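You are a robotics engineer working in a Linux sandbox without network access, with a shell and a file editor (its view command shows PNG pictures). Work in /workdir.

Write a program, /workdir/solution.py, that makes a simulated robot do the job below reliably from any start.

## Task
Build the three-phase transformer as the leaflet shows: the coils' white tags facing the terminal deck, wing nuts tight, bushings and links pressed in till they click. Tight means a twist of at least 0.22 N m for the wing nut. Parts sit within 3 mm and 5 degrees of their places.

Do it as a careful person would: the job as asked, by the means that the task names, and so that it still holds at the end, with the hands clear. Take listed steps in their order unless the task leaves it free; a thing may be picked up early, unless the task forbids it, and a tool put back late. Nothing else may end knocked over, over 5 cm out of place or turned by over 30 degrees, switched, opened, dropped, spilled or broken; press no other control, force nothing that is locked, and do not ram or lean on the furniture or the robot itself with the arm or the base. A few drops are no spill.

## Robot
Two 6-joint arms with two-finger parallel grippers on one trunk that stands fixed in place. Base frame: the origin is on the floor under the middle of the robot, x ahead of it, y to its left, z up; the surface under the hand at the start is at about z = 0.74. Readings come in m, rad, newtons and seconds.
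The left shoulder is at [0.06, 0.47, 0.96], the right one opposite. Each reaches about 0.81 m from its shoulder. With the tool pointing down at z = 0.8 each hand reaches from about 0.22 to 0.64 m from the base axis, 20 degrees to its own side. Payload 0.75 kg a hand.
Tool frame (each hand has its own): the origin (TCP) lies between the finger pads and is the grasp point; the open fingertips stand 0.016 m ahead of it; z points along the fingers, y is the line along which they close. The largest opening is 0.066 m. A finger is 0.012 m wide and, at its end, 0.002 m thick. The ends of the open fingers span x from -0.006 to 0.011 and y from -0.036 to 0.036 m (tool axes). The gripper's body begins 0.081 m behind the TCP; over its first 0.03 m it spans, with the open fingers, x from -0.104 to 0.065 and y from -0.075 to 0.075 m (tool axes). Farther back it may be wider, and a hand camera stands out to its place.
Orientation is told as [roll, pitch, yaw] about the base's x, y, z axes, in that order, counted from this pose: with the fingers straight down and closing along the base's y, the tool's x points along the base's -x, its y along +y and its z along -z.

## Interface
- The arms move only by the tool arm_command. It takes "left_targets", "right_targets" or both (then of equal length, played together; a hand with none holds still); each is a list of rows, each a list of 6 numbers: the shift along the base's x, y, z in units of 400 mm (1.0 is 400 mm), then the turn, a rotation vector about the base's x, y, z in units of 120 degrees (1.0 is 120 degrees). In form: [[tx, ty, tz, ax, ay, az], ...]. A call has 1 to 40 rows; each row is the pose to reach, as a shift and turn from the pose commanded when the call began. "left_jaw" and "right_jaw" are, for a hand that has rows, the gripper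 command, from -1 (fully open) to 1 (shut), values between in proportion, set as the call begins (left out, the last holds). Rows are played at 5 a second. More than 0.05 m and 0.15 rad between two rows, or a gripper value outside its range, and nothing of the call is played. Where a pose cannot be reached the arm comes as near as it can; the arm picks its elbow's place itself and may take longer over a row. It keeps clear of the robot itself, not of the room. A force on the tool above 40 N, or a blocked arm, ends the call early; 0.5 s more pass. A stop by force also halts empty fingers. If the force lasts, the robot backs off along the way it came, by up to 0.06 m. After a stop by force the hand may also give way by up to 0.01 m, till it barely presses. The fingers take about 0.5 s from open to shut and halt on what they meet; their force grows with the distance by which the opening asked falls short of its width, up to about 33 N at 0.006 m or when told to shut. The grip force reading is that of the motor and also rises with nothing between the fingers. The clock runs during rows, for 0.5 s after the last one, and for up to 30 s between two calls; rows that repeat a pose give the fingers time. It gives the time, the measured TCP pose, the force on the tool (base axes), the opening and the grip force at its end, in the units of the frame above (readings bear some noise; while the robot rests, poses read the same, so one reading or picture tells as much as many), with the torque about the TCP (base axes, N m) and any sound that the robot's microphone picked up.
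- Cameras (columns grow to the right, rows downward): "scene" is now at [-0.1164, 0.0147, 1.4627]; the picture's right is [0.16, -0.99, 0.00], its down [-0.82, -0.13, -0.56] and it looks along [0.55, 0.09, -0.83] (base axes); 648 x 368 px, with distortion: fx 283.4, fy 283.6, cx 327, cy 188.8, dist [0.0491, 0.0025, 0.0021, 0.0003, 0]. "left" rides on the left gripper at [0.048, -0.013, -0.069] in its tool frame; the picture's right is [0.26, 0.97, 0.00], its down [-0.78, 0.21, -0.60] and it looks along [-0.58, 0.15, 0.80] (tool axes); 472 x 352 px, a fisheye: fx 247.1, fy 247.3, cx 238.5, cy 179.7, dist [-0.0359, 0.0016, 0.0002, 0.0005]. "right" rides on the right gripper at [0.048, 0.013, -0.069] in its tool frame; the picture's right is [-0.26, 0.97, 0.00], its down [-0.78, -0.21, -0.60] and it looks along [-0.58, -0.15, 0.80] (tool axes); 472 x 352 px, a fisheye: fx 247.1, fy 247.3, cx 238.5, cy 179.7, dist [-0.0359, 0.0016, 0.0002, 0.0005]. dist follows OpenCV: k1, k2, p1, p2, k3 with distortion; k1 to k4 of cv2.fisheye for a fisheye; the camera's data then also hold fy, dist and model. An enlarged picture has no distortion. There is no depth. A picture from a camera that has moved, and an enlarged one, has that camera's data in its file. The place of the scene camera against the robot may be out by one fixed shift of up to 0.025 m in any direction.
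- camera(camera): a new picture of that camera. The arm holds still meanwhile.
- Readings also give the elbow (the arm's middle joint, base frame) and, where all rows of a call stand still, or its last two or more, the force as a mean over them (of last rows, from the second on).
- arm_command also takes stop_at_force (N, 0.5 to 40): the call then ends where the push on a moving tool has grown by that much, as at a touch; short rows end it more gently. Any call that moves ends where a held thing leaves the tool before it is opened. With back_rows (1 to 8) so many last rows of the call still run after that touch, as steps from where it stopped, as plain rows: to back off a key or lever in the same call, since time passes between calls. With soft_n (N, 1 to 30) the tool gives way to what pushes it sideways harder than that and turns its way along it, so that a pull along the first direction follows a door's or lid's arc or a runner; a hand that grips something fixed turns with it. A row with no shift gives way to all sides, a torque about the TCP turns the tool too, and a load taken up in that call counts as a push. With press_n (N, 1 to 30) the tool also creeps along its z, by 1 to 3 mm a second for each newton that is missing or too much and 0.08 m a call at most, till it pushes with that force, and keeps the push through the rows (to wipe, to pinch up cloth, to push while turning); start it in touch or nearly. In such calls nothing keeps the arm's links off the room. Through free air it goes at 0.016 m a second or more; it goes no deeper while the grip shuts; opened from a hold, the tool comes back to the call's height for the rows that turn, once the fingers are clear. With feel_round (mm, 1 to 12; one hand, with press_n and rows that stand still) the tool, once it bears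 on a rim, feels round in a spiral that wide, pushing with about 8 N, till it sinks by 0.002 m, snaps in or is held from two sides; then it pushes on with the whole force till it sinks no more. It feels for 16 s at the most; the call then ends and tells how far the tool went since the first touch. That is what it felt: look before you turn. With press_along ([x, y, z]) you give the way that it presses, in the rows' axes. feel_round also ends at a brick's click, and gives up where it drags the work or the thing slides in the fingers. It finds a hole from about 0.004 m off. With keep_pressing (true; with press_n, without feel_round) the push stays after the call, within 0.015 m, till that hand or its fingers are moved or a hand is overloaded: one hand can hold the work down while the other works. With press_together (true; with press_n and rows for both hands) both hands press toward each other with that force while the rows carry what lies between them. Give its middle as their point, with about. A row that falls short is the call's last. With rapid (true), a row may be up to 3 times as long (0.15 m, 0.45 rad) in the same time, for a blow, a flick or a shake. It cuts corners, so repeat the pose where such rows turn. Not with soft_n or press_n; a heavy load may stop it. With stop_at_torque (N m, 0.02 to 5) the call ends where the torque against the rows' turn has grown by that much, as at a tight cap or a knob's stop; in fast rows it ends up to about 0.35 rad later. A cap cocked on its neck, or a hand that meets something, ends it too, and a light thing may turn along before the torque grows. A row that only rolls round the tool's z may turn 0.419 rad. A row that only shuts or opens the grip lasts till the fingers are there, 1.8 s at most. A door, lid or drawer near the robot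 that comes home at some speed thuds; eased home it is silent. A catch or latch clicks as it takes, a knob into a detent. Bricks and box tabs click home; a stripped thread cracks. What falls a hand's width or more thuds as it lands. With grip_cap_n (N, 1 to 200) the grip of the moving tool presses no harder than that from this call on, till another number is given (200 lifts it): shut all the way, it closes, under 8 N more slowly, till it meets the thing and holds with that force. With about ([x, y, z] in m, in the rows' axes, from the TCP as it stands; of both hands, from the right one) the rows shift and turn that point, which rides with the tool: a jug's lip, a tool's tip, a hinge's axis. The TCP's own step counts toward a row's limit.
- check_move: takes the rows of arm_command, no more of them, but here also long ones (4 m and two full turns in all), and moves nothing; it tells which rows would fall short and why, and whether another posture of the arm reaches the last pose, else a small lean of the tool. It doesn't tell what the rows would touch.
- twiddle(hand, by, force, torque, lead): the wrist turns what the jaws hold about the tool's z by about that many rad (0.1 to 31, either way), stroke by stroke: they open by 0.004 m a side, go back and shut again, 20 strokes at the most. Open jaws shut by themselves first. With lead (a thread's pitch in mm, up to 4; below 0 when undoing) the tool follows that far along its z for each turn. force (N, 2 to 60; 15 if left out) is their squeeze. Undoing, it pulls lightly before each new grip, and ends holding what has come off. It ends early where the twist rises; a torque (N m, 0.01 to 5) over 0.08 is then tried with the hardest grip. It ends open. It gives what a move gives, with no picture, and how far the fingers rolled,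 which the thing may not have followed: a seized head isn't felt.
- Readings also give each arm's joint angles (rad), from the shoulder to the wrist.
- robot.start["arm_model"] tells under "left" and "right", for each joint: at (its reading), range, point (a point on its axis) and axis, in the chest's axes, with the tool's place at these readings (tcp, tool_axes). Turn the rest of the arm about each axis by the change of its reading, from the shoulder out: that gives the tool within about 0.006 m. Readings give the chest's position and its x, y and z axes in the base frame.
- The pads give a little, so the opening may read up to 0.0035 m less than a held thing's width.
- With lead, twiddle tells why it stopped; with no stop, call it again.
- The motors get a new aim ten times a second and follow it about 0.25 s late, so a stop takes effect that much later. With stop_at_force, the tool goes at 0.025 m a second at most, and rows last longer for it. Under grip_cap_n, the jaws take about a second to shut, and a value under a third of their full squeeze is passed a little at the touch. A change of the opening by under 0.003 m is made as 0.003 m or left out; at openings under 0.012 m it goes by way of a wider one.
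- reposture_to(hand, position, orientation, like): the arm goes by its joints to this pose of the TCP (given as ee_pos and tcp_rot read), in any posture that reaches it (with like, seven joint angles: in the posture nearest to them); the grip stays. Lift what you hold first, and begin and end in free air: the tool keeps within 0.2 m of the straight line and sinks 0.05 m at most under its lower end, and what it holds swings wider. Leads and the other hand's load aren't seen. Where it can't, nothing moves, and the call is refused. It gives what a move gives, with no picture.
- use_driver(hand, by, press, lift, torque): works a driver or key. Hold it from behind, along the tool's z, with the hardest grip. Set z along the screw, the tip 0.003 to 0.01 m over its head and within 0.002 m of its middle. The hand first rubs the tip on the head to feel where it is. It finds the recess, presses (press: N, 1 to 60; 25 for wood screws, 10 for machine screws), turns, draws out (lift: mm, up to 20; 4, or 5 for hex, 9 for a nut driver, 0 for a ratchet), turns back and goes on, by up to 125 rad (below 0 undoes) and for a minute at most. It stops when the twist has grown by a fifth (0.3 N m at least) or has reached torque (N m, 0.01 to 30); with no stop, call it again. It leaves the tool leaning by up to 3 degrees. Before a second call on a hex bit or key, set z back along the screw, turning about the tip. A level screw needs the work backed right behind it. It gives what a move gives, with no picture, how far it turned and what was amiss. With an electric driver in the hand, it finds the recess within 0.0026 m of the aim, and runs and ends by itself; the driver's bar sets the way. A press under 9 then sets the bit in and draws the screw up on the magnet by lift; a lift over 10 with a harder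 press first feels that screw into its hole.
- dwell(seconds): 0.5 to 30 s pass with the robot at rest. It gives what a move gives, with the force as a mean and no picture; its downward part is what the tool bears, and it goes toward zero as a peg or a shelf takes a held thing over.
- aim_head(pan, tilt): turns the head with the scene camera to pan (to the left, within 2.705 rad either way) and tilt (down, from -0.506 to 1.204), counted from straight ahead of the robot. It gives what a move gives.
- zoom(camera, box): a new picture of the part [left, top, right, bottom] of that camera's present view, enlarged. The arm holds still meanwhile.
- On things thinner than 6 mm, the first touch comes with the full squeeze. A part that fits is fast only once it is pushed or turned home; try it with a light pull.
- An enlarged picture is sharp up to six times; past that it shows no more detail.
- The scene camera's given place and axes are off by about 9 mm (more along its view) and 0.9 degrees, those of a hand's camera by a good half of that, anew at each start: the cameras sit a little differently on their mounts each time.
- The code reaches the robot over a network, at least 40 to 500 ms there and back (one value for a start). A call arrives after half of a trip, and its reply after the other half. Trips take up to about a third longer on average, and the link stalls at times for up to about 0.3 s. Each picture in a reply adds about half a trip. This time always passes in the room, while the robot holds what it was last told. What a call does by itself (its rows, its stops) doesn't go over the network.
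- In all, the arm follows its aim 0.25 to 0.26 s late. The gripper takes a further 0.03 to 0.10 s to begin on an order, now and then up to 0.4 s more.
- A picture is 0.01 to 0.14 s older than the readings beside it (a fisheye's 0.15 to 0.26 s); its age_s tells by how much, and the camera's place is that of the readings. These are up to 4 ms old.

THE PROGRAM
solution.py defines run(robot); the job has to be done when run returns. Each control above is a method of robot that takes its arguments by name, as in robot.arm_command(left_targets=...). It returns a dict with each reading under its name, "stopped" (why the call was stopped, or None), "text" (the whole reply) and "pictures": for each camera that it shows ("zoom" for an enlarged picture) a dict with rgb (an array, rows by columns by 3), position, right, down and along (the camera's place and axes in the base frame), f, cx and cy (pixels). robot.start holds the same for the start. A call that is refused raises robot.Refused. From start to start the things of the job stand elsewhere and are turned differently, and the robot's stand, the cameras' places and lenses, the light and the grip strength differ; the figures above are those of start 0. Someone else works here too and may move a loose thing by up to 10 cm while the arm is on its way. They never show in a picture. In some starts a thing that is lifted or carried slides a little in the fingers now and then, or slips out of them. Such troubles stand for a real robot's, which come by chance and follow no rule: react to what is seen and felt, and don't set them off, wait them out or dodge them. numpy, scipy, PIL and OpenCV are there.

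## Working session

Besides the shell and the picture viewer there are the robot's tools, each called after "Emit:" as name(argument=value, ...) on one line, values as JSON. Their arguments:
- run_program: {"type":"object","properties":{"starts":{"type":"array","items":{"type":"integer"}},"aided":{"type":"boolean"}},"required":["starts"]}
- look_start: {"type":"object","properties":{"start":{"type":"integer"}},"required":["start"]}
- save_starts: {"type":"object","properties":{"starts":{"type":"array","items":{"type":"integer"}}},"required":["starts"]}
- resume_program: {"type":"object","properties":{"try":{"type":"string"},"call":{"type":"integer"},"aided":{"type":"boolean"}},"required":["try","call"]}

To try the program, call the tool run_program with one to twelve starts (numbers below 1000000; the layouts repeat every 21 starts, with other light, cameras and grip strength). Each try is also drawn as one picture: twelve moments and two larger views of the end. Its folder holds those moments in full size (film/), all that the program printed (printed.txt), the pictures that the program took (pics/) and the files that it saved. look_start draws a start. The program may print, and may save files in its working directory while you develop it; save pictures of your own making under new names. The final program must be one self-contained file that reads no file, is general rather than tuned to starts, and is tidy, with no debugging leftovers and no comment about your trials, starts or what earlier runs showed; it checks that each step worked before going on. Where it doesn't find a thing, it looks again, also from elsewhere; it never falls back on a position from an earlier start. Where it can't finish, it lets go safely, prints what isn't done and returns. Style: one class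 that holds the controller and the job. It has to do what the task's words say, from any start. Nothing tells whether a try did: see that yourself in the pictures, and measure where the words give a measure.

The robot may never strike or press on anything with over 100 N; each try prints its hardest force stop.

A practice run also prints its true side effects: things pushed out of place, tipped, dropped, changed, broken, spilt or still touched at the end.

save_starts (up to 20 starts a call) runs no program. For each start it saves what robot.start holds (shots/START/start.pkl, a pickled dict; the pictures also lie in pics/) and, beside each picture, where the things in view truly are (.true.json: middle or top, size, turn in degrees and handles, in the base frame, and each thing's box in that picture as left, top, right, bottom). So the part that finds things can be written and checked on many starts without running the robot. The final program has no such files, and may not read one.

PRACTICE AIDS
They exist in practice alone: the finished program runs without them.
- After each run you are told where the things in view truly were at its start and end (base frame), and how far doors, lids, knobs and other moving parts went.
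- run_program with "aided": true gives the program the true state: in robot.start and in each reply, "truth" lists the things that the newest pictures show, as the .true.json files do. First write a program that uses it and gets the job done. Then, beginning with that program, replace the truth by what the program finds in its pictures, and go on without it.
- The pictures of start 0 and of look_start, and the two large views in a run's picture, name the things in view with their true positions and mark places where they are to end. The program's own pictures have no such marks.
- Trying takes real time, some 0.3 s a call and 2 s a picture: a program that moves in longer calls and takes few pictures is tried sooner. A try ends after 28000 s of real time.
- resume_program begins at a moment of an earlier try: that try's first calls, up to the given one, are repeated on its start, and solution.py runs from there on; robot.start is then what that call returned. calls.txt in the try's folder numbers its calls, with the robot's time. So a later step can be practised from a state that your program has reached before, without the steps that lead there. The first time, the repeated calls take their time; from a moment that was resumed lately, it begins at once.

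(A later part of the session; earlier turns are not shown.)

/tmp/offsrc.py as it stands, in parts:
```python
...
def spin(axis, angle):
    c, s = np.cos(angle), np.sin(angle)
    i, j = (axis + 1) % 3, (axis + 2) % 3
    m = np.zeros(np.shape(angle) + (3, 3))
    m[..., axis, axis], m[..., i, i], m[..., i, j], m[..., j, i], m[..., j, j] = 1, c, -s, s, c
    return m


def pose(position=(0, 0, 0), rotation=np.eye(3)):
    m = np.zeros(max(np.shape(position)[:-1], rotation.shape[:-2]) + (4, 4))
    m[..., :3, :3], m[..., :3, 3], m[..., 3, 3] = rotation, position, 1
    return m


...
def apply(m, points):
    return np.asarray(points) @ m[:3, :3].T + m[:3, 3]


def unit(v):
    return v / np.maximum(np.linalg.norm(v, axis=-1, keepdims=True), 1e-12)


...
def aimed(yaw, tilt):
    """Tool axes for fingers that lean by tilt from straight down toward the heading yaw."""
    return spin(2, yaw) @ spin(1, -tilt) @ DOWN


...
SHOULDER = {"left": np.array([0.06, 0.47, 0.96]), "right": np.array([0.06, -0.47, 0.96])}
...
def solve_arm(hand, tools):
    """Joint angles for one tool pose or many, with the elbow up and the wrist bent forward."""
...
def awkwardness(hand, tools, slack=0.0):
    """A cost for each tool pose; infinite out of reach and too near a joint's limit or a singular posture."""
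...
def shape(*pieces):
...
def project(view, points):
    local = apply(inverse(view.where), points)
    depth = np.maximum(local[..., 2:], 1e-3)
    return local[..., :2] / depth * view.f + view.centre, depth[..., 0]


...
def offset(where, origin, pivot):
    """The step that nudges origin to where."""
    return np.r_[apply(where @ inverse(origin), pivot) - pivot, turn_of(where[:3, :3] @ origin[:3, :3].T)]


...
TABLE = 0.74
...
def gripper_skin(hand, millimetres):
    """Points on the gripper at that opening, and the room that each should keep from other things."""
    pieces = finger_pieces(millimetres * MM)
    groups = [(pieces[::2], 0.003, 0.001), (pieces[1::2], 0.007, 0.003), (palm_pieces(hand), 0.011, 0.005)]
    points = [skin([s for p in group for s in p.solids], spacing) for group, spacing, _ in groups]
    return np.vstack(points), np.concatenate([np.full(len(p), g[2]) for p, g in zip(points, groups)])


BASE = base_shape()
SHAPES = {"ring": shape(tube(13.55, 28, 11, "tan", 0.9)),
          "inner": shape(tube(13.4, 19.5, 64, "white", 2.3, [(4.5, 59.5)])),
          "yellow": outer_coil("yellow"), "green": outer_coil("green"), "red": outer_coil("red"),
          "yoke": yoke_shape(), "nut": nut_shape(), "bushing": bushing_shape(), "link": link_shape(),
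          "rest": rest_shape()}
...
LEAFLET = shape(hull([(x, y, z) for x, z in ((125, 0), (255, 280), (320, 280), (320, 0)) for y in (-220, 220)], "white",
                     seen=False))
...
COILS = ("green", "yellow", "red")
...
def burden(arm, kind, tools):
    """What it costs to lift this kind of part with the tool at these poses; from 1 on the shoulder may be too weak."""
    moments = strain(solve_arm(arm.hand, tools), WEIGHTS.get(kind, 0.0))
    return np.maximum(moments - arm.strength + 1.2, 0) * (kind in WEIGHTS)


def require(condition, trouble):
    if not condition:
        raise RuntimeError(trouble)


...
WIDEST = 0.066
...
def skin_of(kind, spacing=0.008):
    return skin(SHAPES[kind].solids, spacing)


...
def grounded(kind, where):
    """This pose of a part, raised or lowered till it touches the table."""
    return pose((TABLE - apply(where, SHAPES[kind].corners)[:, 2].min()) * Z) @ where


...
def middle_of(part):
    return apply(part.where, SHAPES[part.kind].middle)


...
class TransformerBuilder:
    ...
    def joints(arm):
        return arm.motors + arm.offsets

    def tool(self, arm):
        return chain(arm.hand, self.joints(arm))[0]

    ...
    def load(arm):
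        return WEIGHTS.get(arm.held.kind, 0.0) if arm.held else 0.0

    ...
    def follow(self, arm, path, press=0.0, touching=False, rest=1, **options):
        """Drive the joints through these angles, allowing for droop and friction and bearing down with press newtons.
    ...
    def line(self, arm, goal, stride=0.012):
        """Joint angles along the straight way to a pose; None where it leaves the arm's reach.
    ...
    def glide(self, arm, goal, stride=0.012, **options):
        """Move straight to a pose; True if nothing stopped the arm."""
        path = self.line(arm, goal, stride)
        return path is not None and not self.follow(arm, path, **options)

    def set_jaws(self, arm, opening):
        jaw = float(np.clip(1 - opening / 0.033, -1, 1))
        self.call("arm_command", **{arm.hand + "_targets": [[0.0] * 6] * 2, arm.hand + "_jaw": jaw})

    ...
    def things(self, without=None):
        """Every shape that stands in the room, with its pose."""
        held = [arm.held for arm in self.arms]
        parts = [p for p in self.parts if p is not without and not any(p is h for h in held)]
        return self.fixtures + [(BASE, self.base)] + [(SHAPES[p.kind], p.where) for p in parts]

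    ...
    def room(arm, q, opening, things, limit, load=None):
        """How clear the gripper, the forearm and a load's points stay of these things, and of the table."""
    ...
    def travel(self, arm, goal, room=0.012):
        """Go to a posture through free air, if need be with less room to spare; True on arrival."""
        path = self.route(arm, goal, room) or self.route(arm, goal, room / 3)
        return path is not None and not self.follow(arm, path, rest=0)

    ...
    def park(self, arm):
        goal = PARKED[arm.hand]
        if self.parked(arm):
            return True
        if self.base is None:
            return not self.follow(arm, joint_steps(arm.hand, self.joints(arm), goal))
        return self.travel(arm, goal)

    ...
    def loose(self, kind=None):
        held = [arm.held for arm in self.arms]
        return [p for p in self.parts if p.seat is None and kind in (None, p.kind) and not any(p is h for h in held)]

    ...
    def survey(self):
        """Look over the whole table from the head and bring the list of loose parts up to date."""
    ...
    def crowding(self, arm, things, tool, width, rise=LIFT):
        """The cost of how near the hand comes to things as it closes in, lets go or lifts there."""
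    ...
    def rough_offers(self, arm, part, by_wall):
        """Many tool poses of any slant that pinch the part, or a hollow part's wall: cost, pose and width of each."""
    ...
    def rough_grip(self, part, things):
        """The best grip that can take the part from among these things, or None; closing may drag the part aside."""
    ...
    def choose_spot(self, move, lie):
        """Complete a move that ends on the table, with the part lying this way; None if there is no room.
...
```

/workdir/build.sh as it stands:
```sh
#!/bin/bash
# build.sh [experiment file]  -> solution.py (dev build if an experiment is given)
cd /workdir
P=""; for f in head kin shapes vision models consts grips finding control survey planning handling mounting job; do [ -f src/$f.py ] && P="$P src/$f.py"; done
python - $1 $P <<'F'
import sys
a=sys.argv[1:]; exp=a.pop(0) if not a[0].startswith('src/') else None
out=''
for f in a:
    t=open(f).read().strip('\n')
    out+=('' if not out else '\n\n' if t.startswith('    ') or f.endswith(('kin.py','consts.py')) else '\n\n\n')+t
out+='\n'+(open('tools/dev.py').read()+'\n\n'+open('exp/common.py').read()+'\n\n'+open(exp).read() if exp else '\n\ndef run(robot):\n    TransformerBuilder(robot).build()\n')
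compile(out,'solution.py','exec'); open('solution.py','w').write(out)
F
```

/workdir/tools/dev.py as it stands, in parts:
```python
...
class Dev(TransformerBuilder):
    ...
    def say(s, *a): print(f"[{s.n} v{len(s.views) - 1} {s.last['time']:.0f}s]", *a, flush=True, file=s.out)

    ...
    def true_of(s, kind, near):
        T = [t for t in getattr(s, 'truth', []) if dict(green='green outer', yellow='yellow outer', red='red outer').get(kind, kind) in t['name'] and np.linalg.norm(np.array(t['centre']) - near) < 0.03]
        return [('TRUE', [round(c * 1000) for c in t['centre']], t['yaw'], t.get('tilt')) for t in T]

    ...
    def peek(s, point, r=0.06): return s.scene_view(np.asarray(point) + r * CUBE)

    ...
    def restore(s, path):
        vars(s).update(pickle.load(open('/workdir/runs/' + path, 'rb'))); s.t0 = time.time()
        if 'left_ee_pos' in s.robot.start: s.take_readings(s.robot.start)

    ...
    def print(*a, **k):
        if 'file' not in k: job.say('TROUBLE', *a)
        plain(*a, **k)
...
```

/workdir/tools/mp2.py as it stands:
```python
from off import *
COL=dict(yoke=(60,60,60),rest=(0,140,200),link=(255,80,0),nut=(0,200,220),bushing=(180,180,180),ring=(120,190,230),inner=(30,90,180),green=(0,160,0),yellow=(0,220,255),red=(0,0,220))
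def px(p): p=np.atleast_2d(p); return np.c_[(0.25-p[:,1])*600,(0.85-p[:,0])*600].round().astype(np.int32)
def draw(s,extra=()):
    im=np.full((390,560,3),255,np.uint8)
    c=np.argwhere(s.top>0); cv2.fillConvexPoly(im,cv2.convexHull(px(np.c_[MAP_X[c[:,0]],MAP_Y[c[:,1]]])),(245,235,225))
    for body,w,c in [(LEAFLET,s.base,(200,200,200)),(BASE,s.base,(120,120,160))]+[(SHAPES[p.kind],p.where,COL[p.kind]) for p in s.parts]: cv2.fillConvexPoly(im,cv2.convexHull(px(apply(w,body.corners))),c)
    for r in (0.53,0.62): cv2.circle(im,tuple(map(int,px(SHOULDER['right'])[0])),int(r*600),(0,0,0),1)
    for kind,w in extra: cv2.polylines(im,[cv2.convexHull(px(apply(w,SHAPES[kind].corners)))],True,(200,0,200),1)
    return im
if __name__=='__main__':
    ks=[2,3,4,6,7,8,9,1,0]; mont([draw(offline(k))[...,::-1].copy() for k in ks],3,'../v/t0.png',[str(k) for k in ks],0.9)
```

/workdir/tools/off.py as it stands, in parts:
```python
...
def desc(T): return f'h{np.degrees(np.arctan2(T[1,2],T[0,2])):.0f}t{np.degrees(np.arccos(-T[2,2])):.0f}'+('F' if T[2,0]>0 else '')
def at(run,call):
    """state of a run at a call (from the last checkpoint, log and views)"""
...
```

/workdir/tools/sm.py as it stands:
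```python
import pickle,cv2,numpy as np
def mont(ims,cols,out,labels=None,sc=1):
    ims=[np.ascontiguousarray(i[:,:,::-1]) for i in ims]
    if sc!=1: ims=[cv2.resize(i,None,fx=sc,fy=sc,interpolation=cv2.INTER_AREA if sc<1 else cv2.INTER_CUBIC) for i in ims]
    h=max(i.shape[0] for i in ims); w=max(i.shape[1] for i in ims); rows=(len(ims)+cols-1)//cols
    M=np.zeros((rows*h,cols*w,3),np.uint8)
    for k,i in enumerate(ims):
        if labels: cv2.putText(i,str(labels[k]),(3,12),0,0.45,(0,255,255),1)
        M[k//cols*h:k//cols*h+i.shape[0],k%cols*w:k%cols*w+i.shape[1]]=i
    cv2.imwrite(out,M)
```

View /workdir/v/t0.png

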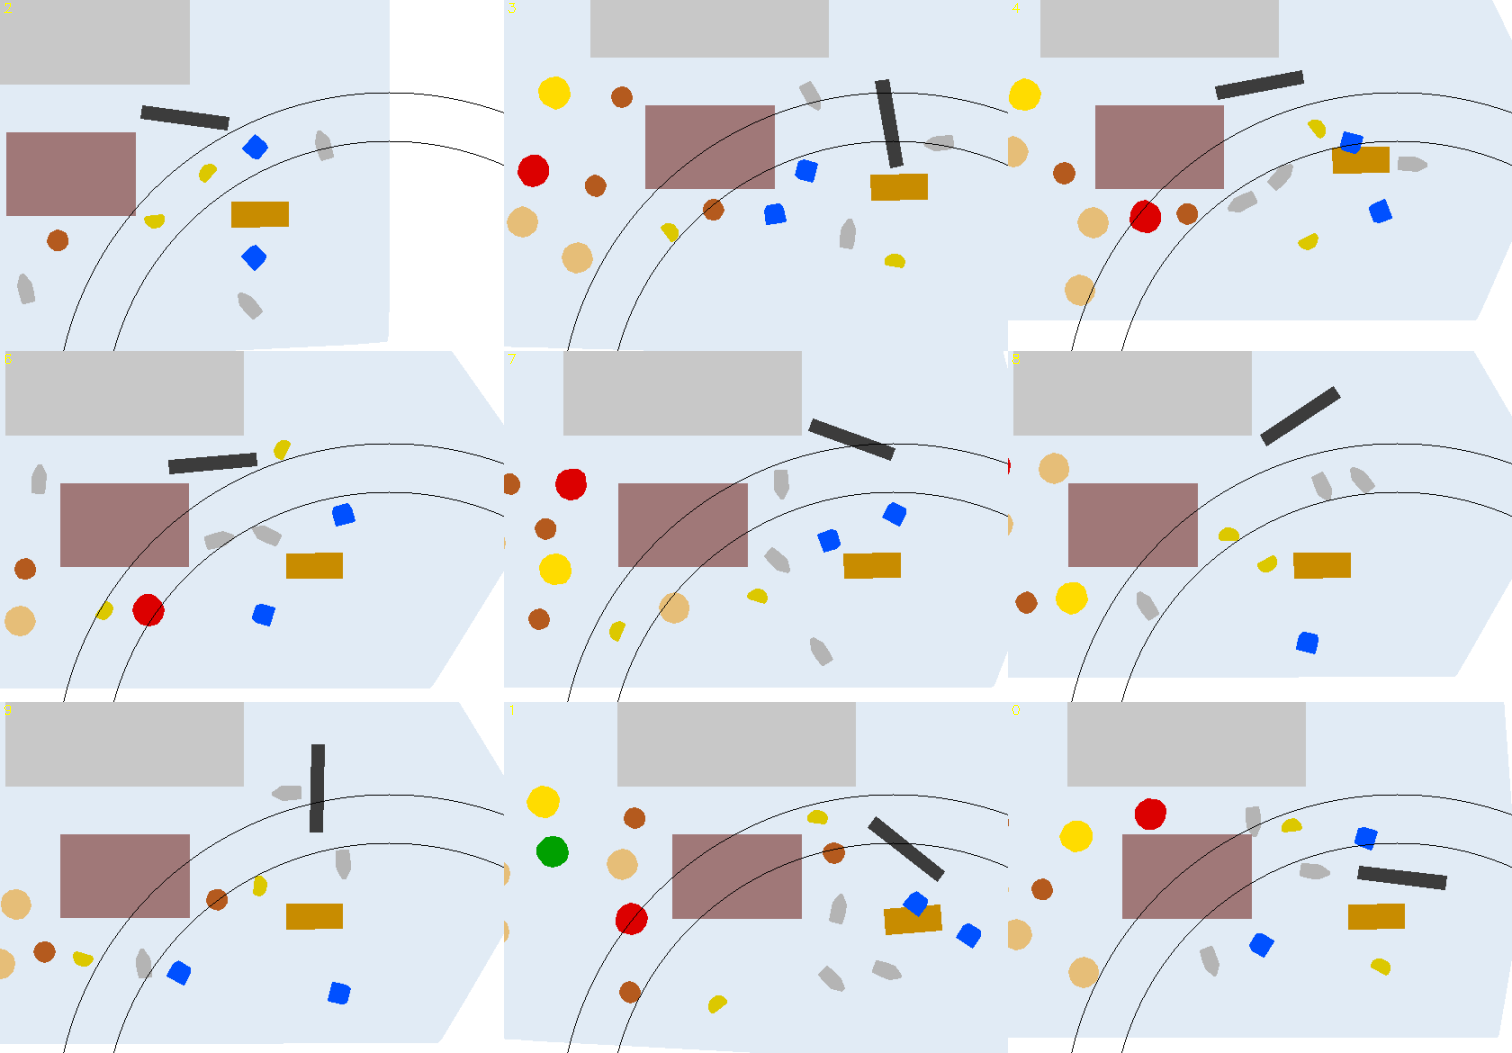

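```bash
cd /workdir
cat src/shapes.py | sed -n '95,151p'; cd tools; cat > hk.py <<'E'
from off import *
def explore(s,part,slack,n=400000):
    rng=np.random.default_rng(1); things=s.things(part); me=[(SHAPES[part.kind],part.where)]; mid=middle_of(part); pts=apply(part.where,skin_of(part.kind,0.003))
    for arm in s.arms:
        head,tilt,roll,way,gap=rng.uniform((-np.pi,0,-np.pi,-np.pi,0.003),(np.pi,1.3,np.pi,np.pi,0.025),(n,5)).T
        u=np.c_[np.cos(way),np.sin(way),0*way]; back=((mid-pts[::7])@u.T).max(0)
        tip=mid-u*(back+gap)[:,None]; tip[:,2]=TABLE+0.004
        R=aimed(head,tilt)@spin(2,roll); T=pose(tip-R@(0.0025,0,0.016),R)
        ok=np.nonzero(np.isfinite(awkwardness(arm.hand,T,slack)))[0][:3000]; good=[]
        for i in ok:
            q=solve_arm(arm.hand,T[i])
            if min(s.room(arm,q,0.002,things+me,0.002))>0: good.append(i)
        print(part.kind,arm.hand,len(ok),'free',len(good),'ways',np.histogram(np.degrees(way[good]),np.arange(-180,181,30))[0])
        for i in good[:0]: print('   ',np.degrees([way[i],head[i],tilt[i],roll[i]]).round())
if __name__=='__main__':
  s=at('023_start8',61); p=[p for p in s.parts if p.kind=='link' and middle_of(p)[0]>0.6][0]; print(s.base[:3,3],middle_of(p),p.where[:3,:3].round(2))
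  for sl in (0,0.1): explore(s,p,sl)
  s=at('023_start0',80); p=[p for p in s.parts if p.kind=='red'][0]; s.parts=[p]; print(s.base[:3,3],middle_of(p))
  for sl in (0,0.1): explore(s,p,sl)
E
time python hk.py
```

```text
    return SimpleNamespace(
        edges=np.vstack([p.edges for p in pieces]), solids=solids, corners=corners, middles=middles,
        planes=np.array([np.vstack([p] + [p[:1]] * (most - len(p))) for p in planes]),
        radii=np.array([np.linalg.norm(s - m, axis=1).max() for s, m in zip(solids, middles)]),
        halves=np.array([np.ptp(s, axis=0) / 2 for s in solids]),
        middle=(corners.min(0) + corners.max(0)) / 2, reach=np.linalg.norm(np.ptp(corners, axis=0)) / 2)


def hidden(eye, points, body, where, grow):
    """Which points lie behind the body, grown by that much, as seen from the eye."""
    back = inverse(where)
    eye, points = apply(back, eye), apply(back, points)
    rays = points - eye
    length = np.linalg.norm(rays, axis=1)
    to_middle = body.middles - eye
    ahead = np.clip(rays @ to_middle.T / length[:, None], 0, length[:, None])
    off = (to_middle ** 2).sum(1) - 2 * ahead * (rays @ to_middle.T) / length[:, None] + ahead ** 2
    ray, solid = np.nonzero(off < (body.radii + max(grow, 0)) ** 2)
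    planes = body.planes[solid]
    height = planes[:, :, :3] @ eye + planes[:, :, 3] - grow
    rate = np.einsum("nkc,nc->nk", planes[:, :, :3], rays[ray])
    cross = -height / np.where(np.abs(rate) < 1e-12, 1e-12, rate)
    enter = np.where(rate < -1e-12, cross, 0).max(1, initial=0)
    leave = np.where(rate >= -1e-12, cross, 1).min(1, initial=1)
    result = np.zeros(len(points), bool)
    result[ray[(enter < leave) & (enter < 1 - (0.0006 + 3 * max(grow, 0)) / length[ray])]] = True
    return result


def skin(solids, spacing):
    """Points about that far apart all over the solids' faces."""
    points = []
    for solid in solids:
        for corners in solid[ConvexHull(solid).simplices]:
            count = int(np.linalg.norm(corners - np.roll(corners, 1, 0), axis=1).max() / spacing * 2) + 1
            shares = np.array([(i, j, count - i - j) for i in range(count + 1) for j in range(count + 1 - i)])
            points.append(shares @ corners / count)
    points = np.vstack(list(solids) + points)
    first = np.unique(np.floor(points / spacing).astype(int), axis=0, return_index=True)[1]
    return points[np.union1d(first, np.arange(sum(map(len, solids))))]


def clearance(points, margins, things, limit=0.012):
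    """The least room, up to limit, between points with their margins and these placed shapes."""
    least, low, high = limit, points.min(0), points.max(0)
    for body, where, *_ in things:
        middle, span = apply(where, body.middle), body.reach + limit + margins.max()
        if np.linalg.norm(middle - np.clip(middle, low, high)) > span:
            continue
        close = ((points - middle) ** 2).sum(1) < span ** 2
        local, spare = apply(inverse(where), points[close]), margins[close]
        boxed = np.abs(local[:, None] - body.middles) - body.halves < (limit + spare)[:, None, None]
        point, solid = np.nonzero(boxed.all(2))
        planes = body.planes[solid]
        gaps = (np.einsum("nkc,nc->nk", planes[:, :, :3], local[point]) + planes[:, :, 3]).max(1) - spare[point]
        least = gaps.min(initial=least)
    return least
[0.567 0.02  0.74 ] [ 0.628 -0.054  0.747] [[ 0.31  0.01  0.95]
 [ 0.95  0.01 -0.31]
 [-0.01  1.   -0.  ]]
link left 47 free 0 ways [0 0 0 0 0 0 0 0 0 0 0 0]
link right 3000 free 57 ways [ 0  0  0  0  0  0  0  0 21 30  6  0]
link left 530 free 0 ways [0 0 0 0 0 0 0 0 0 0 0 0]
link right 3000 free 58 ways [ 0  0  0  0  0  0  0  0 19 33  5  1]
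[ 0.566 -0.085  0.74 ] [ 0.641 -0.018  0.769]
red left 2636 free 15 ways [ 0  0  2 13  0  0  0  0  0  0  0  0]
red right 3000 free 0 ways [0 0 0 0 0 0 0 0 0 0 0 0]
red left 3000 free 26 ways [ 0  0  2 24  0  0  0  0  0  0  0  0]
red right 3000 free 0 ways [0 0 0 0 0 0 0 0 0 0 0 0]
real	0m24.447s
user	0m23.543s
sys	0m4.229s
```

```bash
cd /workdir/tools; cat > t1.py <<'E'
from off import *
s=at('023_start8',61); p=[p for p in s.parts if p.kind=='link' and middle_of(p)[0]>0.6][0]; p.where=grounded('link',p.where)
fixed=s.fixtures+[(BASE,s.base)]
for i in range(3):
    m=s.rough_grip(p,fixed); print(m and (m.cost,desc(m.take),m.width,m.aside,np.degrees(np.arcsin(m.take[2,1]))))
arm=s.arms[1]; of=s.rough_offers(arm,p,False); print(len(of))
for c,t,w in of[:12]:
    q=solve_arm('right',t); o=min(w+0.008,WIDEST)
    print(round(c,1),desc(t),round(np.degrees(np.arcsin(t[2,1]))),round(w*1000),q[1].round(2),np.round(np.array(s.room(arm,q,o,[(BASE,s.base)],0.01))*1000,1),round(s.room(arm,q,o,[(LEAFLET,s.base)],0.01)[0]*1000,1),round(s.room(arm,q,o,[(SHAPES['link'],p.where)],0.01)[0]*1000,1),s.crowding(arm,fixed,t,w))
s=at('023_start0',80); p=[p for p in s.parts if p.kind=='red'][0]; p.where=grounded('red',p.where); print([ (q.kind,middle_of(q).round(2)) for q in s.parts if q.kind in COILS],s.n if hasattr(s,'n') else '')
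fixed=s.fixtures+[(BASE,s.base)]
for i in range(3):
    m=s.rough_grip(p,s.things(p)); print(m and (m.cost,m.arm.hand,desc(m.take),m.width,m.aside,np.degrees(np.arcsin(m.take[2,1])),burden(m.arm,'red',m.take), s.choose_spot(m,p.where) and m.end[:3,3]))
E
time python t1.py; ls ../runs/023_start0/ | grep ckpt | head -30 | tr '\n' ' '
```

```text
None
None
None
2870
0.2 h40t38 6 45 1.14 [-14.9  -5. ] 10.0 3.5 inf
0.2 h21t44 -6 45 1.12 [-14.4  -2.4] 10.0 3.1 inf
0.3 h17t44F 12 45 1.13 [-13.1  -3. ] 10.0 3.6 inf
0.3 h41t41 7 45 1.12 [-14.   -6.6] 10.0 3.2 inf
0.3 h56t41F 9 34 1.12 [-7.4 -0.5] 10.0 3.9 inf
0.3 h58t42F 8 34 1.12 [-6.9  0.7] 10.0 3.7 inf
0.3 h26t43 -7 45 1.11 [-14.5   0.8] 10.0 3.0 inf
0.3 h49t39 -14 33 1.13 [-14.2  -5.1] 10.0 2.9 inf
0.3 h23t45 -6 44 1.13 [-16.6  -4.2] 10.0 2.8 inf
0.3 h36t38 15 44 1.17 [-10.1 -10.1] -10.1 -10.1 inf
0.3 h27t41 -7 44 1.14 [-14.3  -2.1] 10.0 3.4 inf
0.3 h49t39F 10 34 1.09 [-12.8  -0.5] 10.0 3.5 inf
[('green', array([0.54, 0.4 , 0.77])), ('yellow', array([ 0.32, -0.02,  0.77])), ('red', array([ 0.64, -0.02,  0.77]))] 
(np.float64(9.330002852455564), 'left', 'h-49t56', np.float32(0.026002087), 0.0, np.float64(-29.01502190731895), np.float64(2.1754557898913545), array([ 0.28 , -0.239,  0.741]))
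(np.float64(8.803389372394356), 'left', 'h-52t59F', np.float32(0.02416478), 0.0, np.float64(20.272960958673465), np.float64(2.1538059968691696), None)
None
ckpt_109.pkl ckpt_137.pkl ckpt_153.pkl ckpt_177.pkl ckpt_198.pkl ckpt_220.pkl ckpt_243.pkl ckpt_259.pkl ckpt_285.pkl ckpt_301.pkl ckpt_323.pkl ckpt_378.pkl ckpt_402.pkl ckpt_422.pkl ckpt_58.pkl ckpt_607.pkl ckpt_629.pkl ckpt_699.pkl ckpt_731.pkl ckpt_74.pkl ckpt_764.pkl ckpt_780.pkl ckpt_823.pkl ckpt_858.pkl 
real	0m45.188s
user	0m44.421s
sys	0m0.912s
```

```bash
cd /workdir/tools; cat > t1.py <<'E'
from off import *
s=at('023_start8',61); p=[p for p in s.parts if p.kind=='link' and middle_of(p)[0]>0.6][0]
V=pickle.load(open('../runs/022_start8/views.pkl','rb')); ims=[]
for i in (26,27,28):
    r=V[i]; rgb=cv2.imdecode(r['rgb'],1); v=SimpleNamespace(rgb=(rgb/255).astype(np.float32),where=r['where'],f=r['f'],centre=r['centre'],size=np.array(rgb.shape[1::-1]),blurred={})
    big=cv2.resize(rgb,None,fx=3,fy=3,interpolation=cv2.INTER_CUBIC)
    for body,w in ((BASE,r['base']),(SHAPES['link'],p.where)):
        for so in body.solids[:5]:
            if len(so)==8:
                px=(project(v,apply(w,so))[0]+0.5)*3
                for a in range(8):
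                    for b in range(a):
                        if (np.abs(so[a]-so[b])>1e-6).sum()==1: cv2.line(big,tuple(map(int,px[a])),tuple(map(int,px[b])),(255,0,255),1)
    c=(project(v,np.array([0.61,-0.055,0.747]))[0]*3).round().astype(int); x,y=max(c[0]-240,0),c[1]-240
    ims.append(big[y:y+480,x:x+480].copy())
mont(ims,3,'../v/t0.png',['a','b','c'],1)
E
python t1.py
```

```text
(no output)
```

View /workdir/v/t0.png

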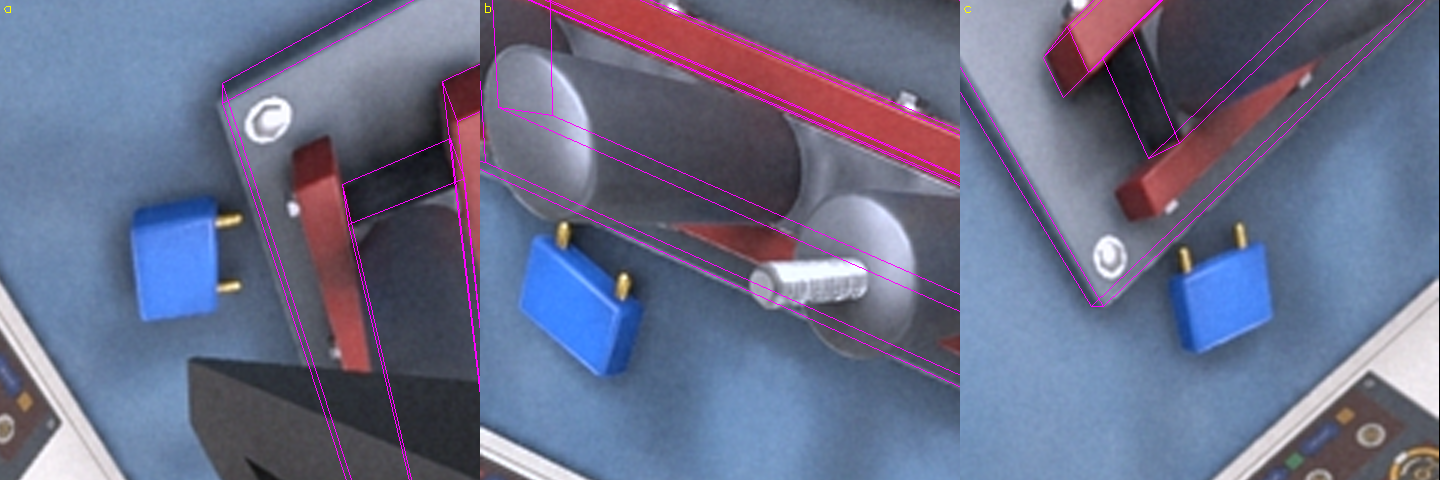

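```bash
cd /workdir && cat > exp/drag.py <<'E'
def experiment(s):
    s.restore('023_start8/ckpt_61.pkl'); arm=s.arms[1]
    def tr(part):
        s.peek(middle_of(part),0.12); return s.true_of(part.kind if part.kind!='yoke' else 'yoke',middle_of(part)) or [(t['centre'],t['yaw']) for t in s.truth if part.kind in t['name']]
    def tool_at(tip,head,tilt,roll=0):
        R=aimed(head,tilt)@spin(2,roll); pts=apply(pose(rotation=R),gripper_skin('right',2)[0]); return pose(tip-pts[np.argmin(pts[:,2])],R)
    def drag(part,tip,tilt,move,press,roll=0):
        head=np.arctan2(*(tip-SHOULDER['right'])[1::-1]); T=tool_at(tip,head,np.radians(tilt),roll)
        s.set_jaws(arm,0.0); s.say('DRAG',part.kind,press,move,tr(part),awkwardness('right',T))
        require(s.travel(arm,solve_arm('right',pose(0.04*Z)@T)),'no way'); s.glide(arm,pose(0.004*Z)@T,0.008); s.glide(arm,T,0.003,touching=True); s.ref=T
        if press: s.follow(arm,[solve_arm('right',T)],press=press,touching=True,rest=2)
        for k in range(1,3):
            s.ref=pose(move*k/2)@T; s.follow(arm,[solve_arm('right',pose(move*(k-1+i)/2)@T) for i in np.linspace(0,1,7)[1:]],press=press,touching=True,rest=2)
            s.say('   at',(offset(s.tool(arm),s.ref,s.ref[:3,3])*1000).round(1),arm.force)
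        s.follow(arm,[s.joints(arm)],press=0.01,touching=True); s.glide(arm,pose(0.04*Z)@s.tool(arm)); s.park(arm)
        s.say('AFTER',[(t['centre'],t['yaw'],t.get('tilt')) for t in (s.peek(middle_of(part),0.12) and s.truth) if part.kind in t['name']]); s.survey()
    link=lambda: min(s.loose('link'),key=lambda p:-middle_of(p)[0]); yoke=lambda: s.loose('yoke')[0]
    p=min(s.loose('link'),key=lambda p:middle_of(p)[0]); drag(p,np.r_[middle_of(p)[:2],TABLE+0.0142],25,np.array([0.0,-0.04,0]),6)
    p=yoke(); m=middle_of(p); u=unit((SHOULDER['right']-m)*[1,1,0]); drag(p,np.r_[m[:2],TABLE+0.021],45,0.03*u,15)
    p=yoke(); m=middle_of(p); n=p.where[:3,1]*np.sign(p.where[:3,1]@u); drag(p,np.r_[(m-0.036*n)[:2],TABLE+0.006],45,0.04*n,0)
E
./build.sh exp/drag.py
```

```text
(no output)
```

Emit:
resume_program(try="023_start8", call=61, aided=true)

```text
start 8: the program ran to its end; ended at 212 s after 57 calls; force stops 0; side effects: none; picture: runs/024_start8/film.png
truly, at the start (base frame, m): end ring middle [0.531, 0.27, 0.745], turned -25.0 degrees; inner coil middle [0.602, 0.36, 0.772], turned -166.0 degrees; yellow outer coil middle [0.393, 0.134, 0.768], turned 34.0 degrees; end ring middle [0.634, 0.166, 0.745], turned -54.0 degrees; inner coil middle [0.342, 0.288, 0.772], turned 168.0 degrees; green outer coil middle [0.739, 0.407, 0.768], turned -174.0 degrees; end ring middle [0.283, 0.378, 0.745], turned 90.0 degrees; inner coil middle [0.384, 0.217, 0.772], turned 30.0 degrees; red outer coil middle [0.637, 0.274, 0.768], turned -115.0 degrees; top yoke middle [0.731, -0.291, 0.75], turned 123.0 degrees; plug-in bushing middle [0.598, -0.333, 0.753], turned 25.0 degrees; plug-in bushing middle [0.382, -0.004, 0.753], turned -149.0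 degrees; plug-in bushing middle [0.613, -0.403, 0.753], turned -141.0 degrees; wing nut middle [0.512, -0.159, 0.748], turned -91.0 degrees; star link middle [0.629, -0.055, 0.747], turned 73.0 degrees; wing nut middle [0.456, -0.231, 0.748], turned 122.0 degrees
truly, at the end (base frame, m): end ring middle [0.531, 0.27, 0.745], turned -25.0 degrees; inner coil middle [0.602, 0.36, 0.772], turned -166.0 degrees; yellow outer coil middle [0.393, 0.134, 0.768], turned 34.0 degrees; end ring middle [0.634, 0.166, 0.745], turned -54.0 degrees; inner coil middle [0.342, 0.288, 0.772], turned 168.0 degrees; green outer coil middle [0.739, 0.407, 0.768], turned -174.0 degrees; end ring middle [0.283, 0.378, 0.745], turned 90.0 degrees; inner coil middle [0.384, 0.217, 0.772], turned 30.0 degrees; red outer coil middle [0.637, 0.274, 0.768], turned -115.0 degrees; top yoke middle [0.683, -0.31, 0.75], turned 122.0 degrees; plug-in bushing middle [0.598, -0.333, 0.753], turned 25.0 degrees; plug-in bushing middle [0.382, -0.004, 0.753], turned -149.0 degrees; plug-in bushing middle [0.613, -0.403, 0.753], turned -141.0 degrees; wing nut middle [0.512, -0.159, 0.748], turned -91.0 degrees; star link middle [0.629, -0.055, 0.747], turned 73.0 degrees; wing nut middle [0.456, -0.231, 0.748], turned 122.0 degrees
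```

```bash
cd /workdir && cut -c1-200 runs/024*/say.txt
```

```text
[1 v-1 140s]      shut w 0.0 g 23.5 T [ 0.07 -0.08  0.04]
[2 v0 140s] DRAG link 6 [ 0.   -0.04  0.  ] [([0.629, -0.055, 0.747], 73.0)] inf
[3 v0 145s]      glide False err [ 1.7 -1.  35.7] [ 2.  2. -4.] F [ 2.  1. -3.] w 0.0
[3 v0 145s]      glide False err [ 1.7 -1.  39.7] [ 2.  2. -4.] F [ 2.  1. -3.] w 0.0
[4 v0 146s]        push 6 [ 2.2 -2.  39.8] [ 3. -2. -7.] F [0. 1. 2.] w 0.0
[5 v0 147s]        push 6 [ 1.9 16.5 39.2] [ 1. -0. -7.] F [ 1.  0. -0.] w 0.0
[5 v0 147s]    at [ 1.9 16.5 39.2  0.7 -0.5 -7.1] [ 1.4  0.5 -0.1]
[6 v0 149s]        push 6 [ 0.8 18.8 36.8] [-8.  9. -7.] F [ 2.  3. -2.] w 0.0
[6 v0 149s]    at [ 0.8 18.8 36.8 -8.3  9.  -6.6] [ 2.   3.  -2.4]
[8 v0 152s]      glide True err [12.1 22.4 39.2] [ 25. -48.   3.] F [-0. -0. -2.] w 0.0
[10 v1 156s] AFTER [([0.629, -0.055, 0.747], 73.0, 90)]
[18 v9 156s] SURVEY missing []
[19 v9 158s]      shut w 0.0 g 23.3 T [-0.1  -0.09  0.01]
[20 v10 158s] DRAG yoke 15 [-0.03 -0.01  0.  ] [('TRUE', [731, -291, 750], 123.0, 0)] 0.4836176876823109
[22 v10 166s]      glide True err [ 0.4 -0.4 -0.3] [-6. -1. -3.] F [-5. -1.  2.] w 0.0
[23 v10 168s]      glide True err [0.8 0.2 2.9] [15.  1. -8.] F [-1. -1.  4.] w 0.0
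[24 v10 169s]        push 15 [-1.3 -0.5  2.2] [ 15.  18. -10.] F [ 9.  3. 20.] w 0.0
[25 v10 171s]        push 15 [-0.4 -0.5  2.5] [ 14.  21. -12.] F [13.  4. 18.] w 0.0
[25 v10 171s]    at [ -0.4  -0.5   2.5  14.4  20.7 -12.3] [13.2  3.8 17.9]
[26 v10 173s]        push 15 [ 0.1 -0.9  2.3] [ 13.  21. -13.] F [12.  4. 18.] w 0.0
[26 v10 173s]    at [  0.1  -0.9   2.3  12.9  21.5 -13.5] [12.5  4.2 18.3]
[28 v10 176s]      glide True err [0.6 0.3 0.3] [ 15.   5. -14.] F [ 6.  1. -4.] w 0.0
[30 v11 182s] AFTER [([0.703, -0.299, 0.75], 123.0, 0)]
[38 v19 182s] SURVEY missing []
[39 v19 189s]      shut w 0.0 g 23.3 T [ 0.03 -0.07 -0.01]
[40 v20 189s] DRAG yoke 0 [-0.03 -0.02 -0.  ] [('TRUE', [703, -299, 750], 123.0, 0)] 0.48312566591625566
[42 v20 197s]      glide True err [ 0.7 -1.3  1.2] [ 4. -5.  4.] F [-5. -2.  2.] w 0.0
[43 v20 198s]      glide True err [ 2.1 -2.   2.3] [ 2. -0. -7.] F [-6. -2.  3.] w 0.0
[44 v20 200s]    at [  3.7   4.5   6.9   1.5 -11.6  10.3] [ 8.3  2.8 -1.7]
[45 v20 203s]    at [  4.4   5.5   9.2   1.  -19.7   2.8] [ 6.9  3.1 -1.2]
[47 v20 205s]      glide True err [ 2.  -1.   0.2] [-2. -1. -8.] F [ 6.  0. -3.] w 0.0
[49 v21 211s] AFTER [([0.683, -0.31, 0.75], 122.0, 0)]
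[57 v29 211s] SURVEY missing []
[57 v29 211s] real 75
```

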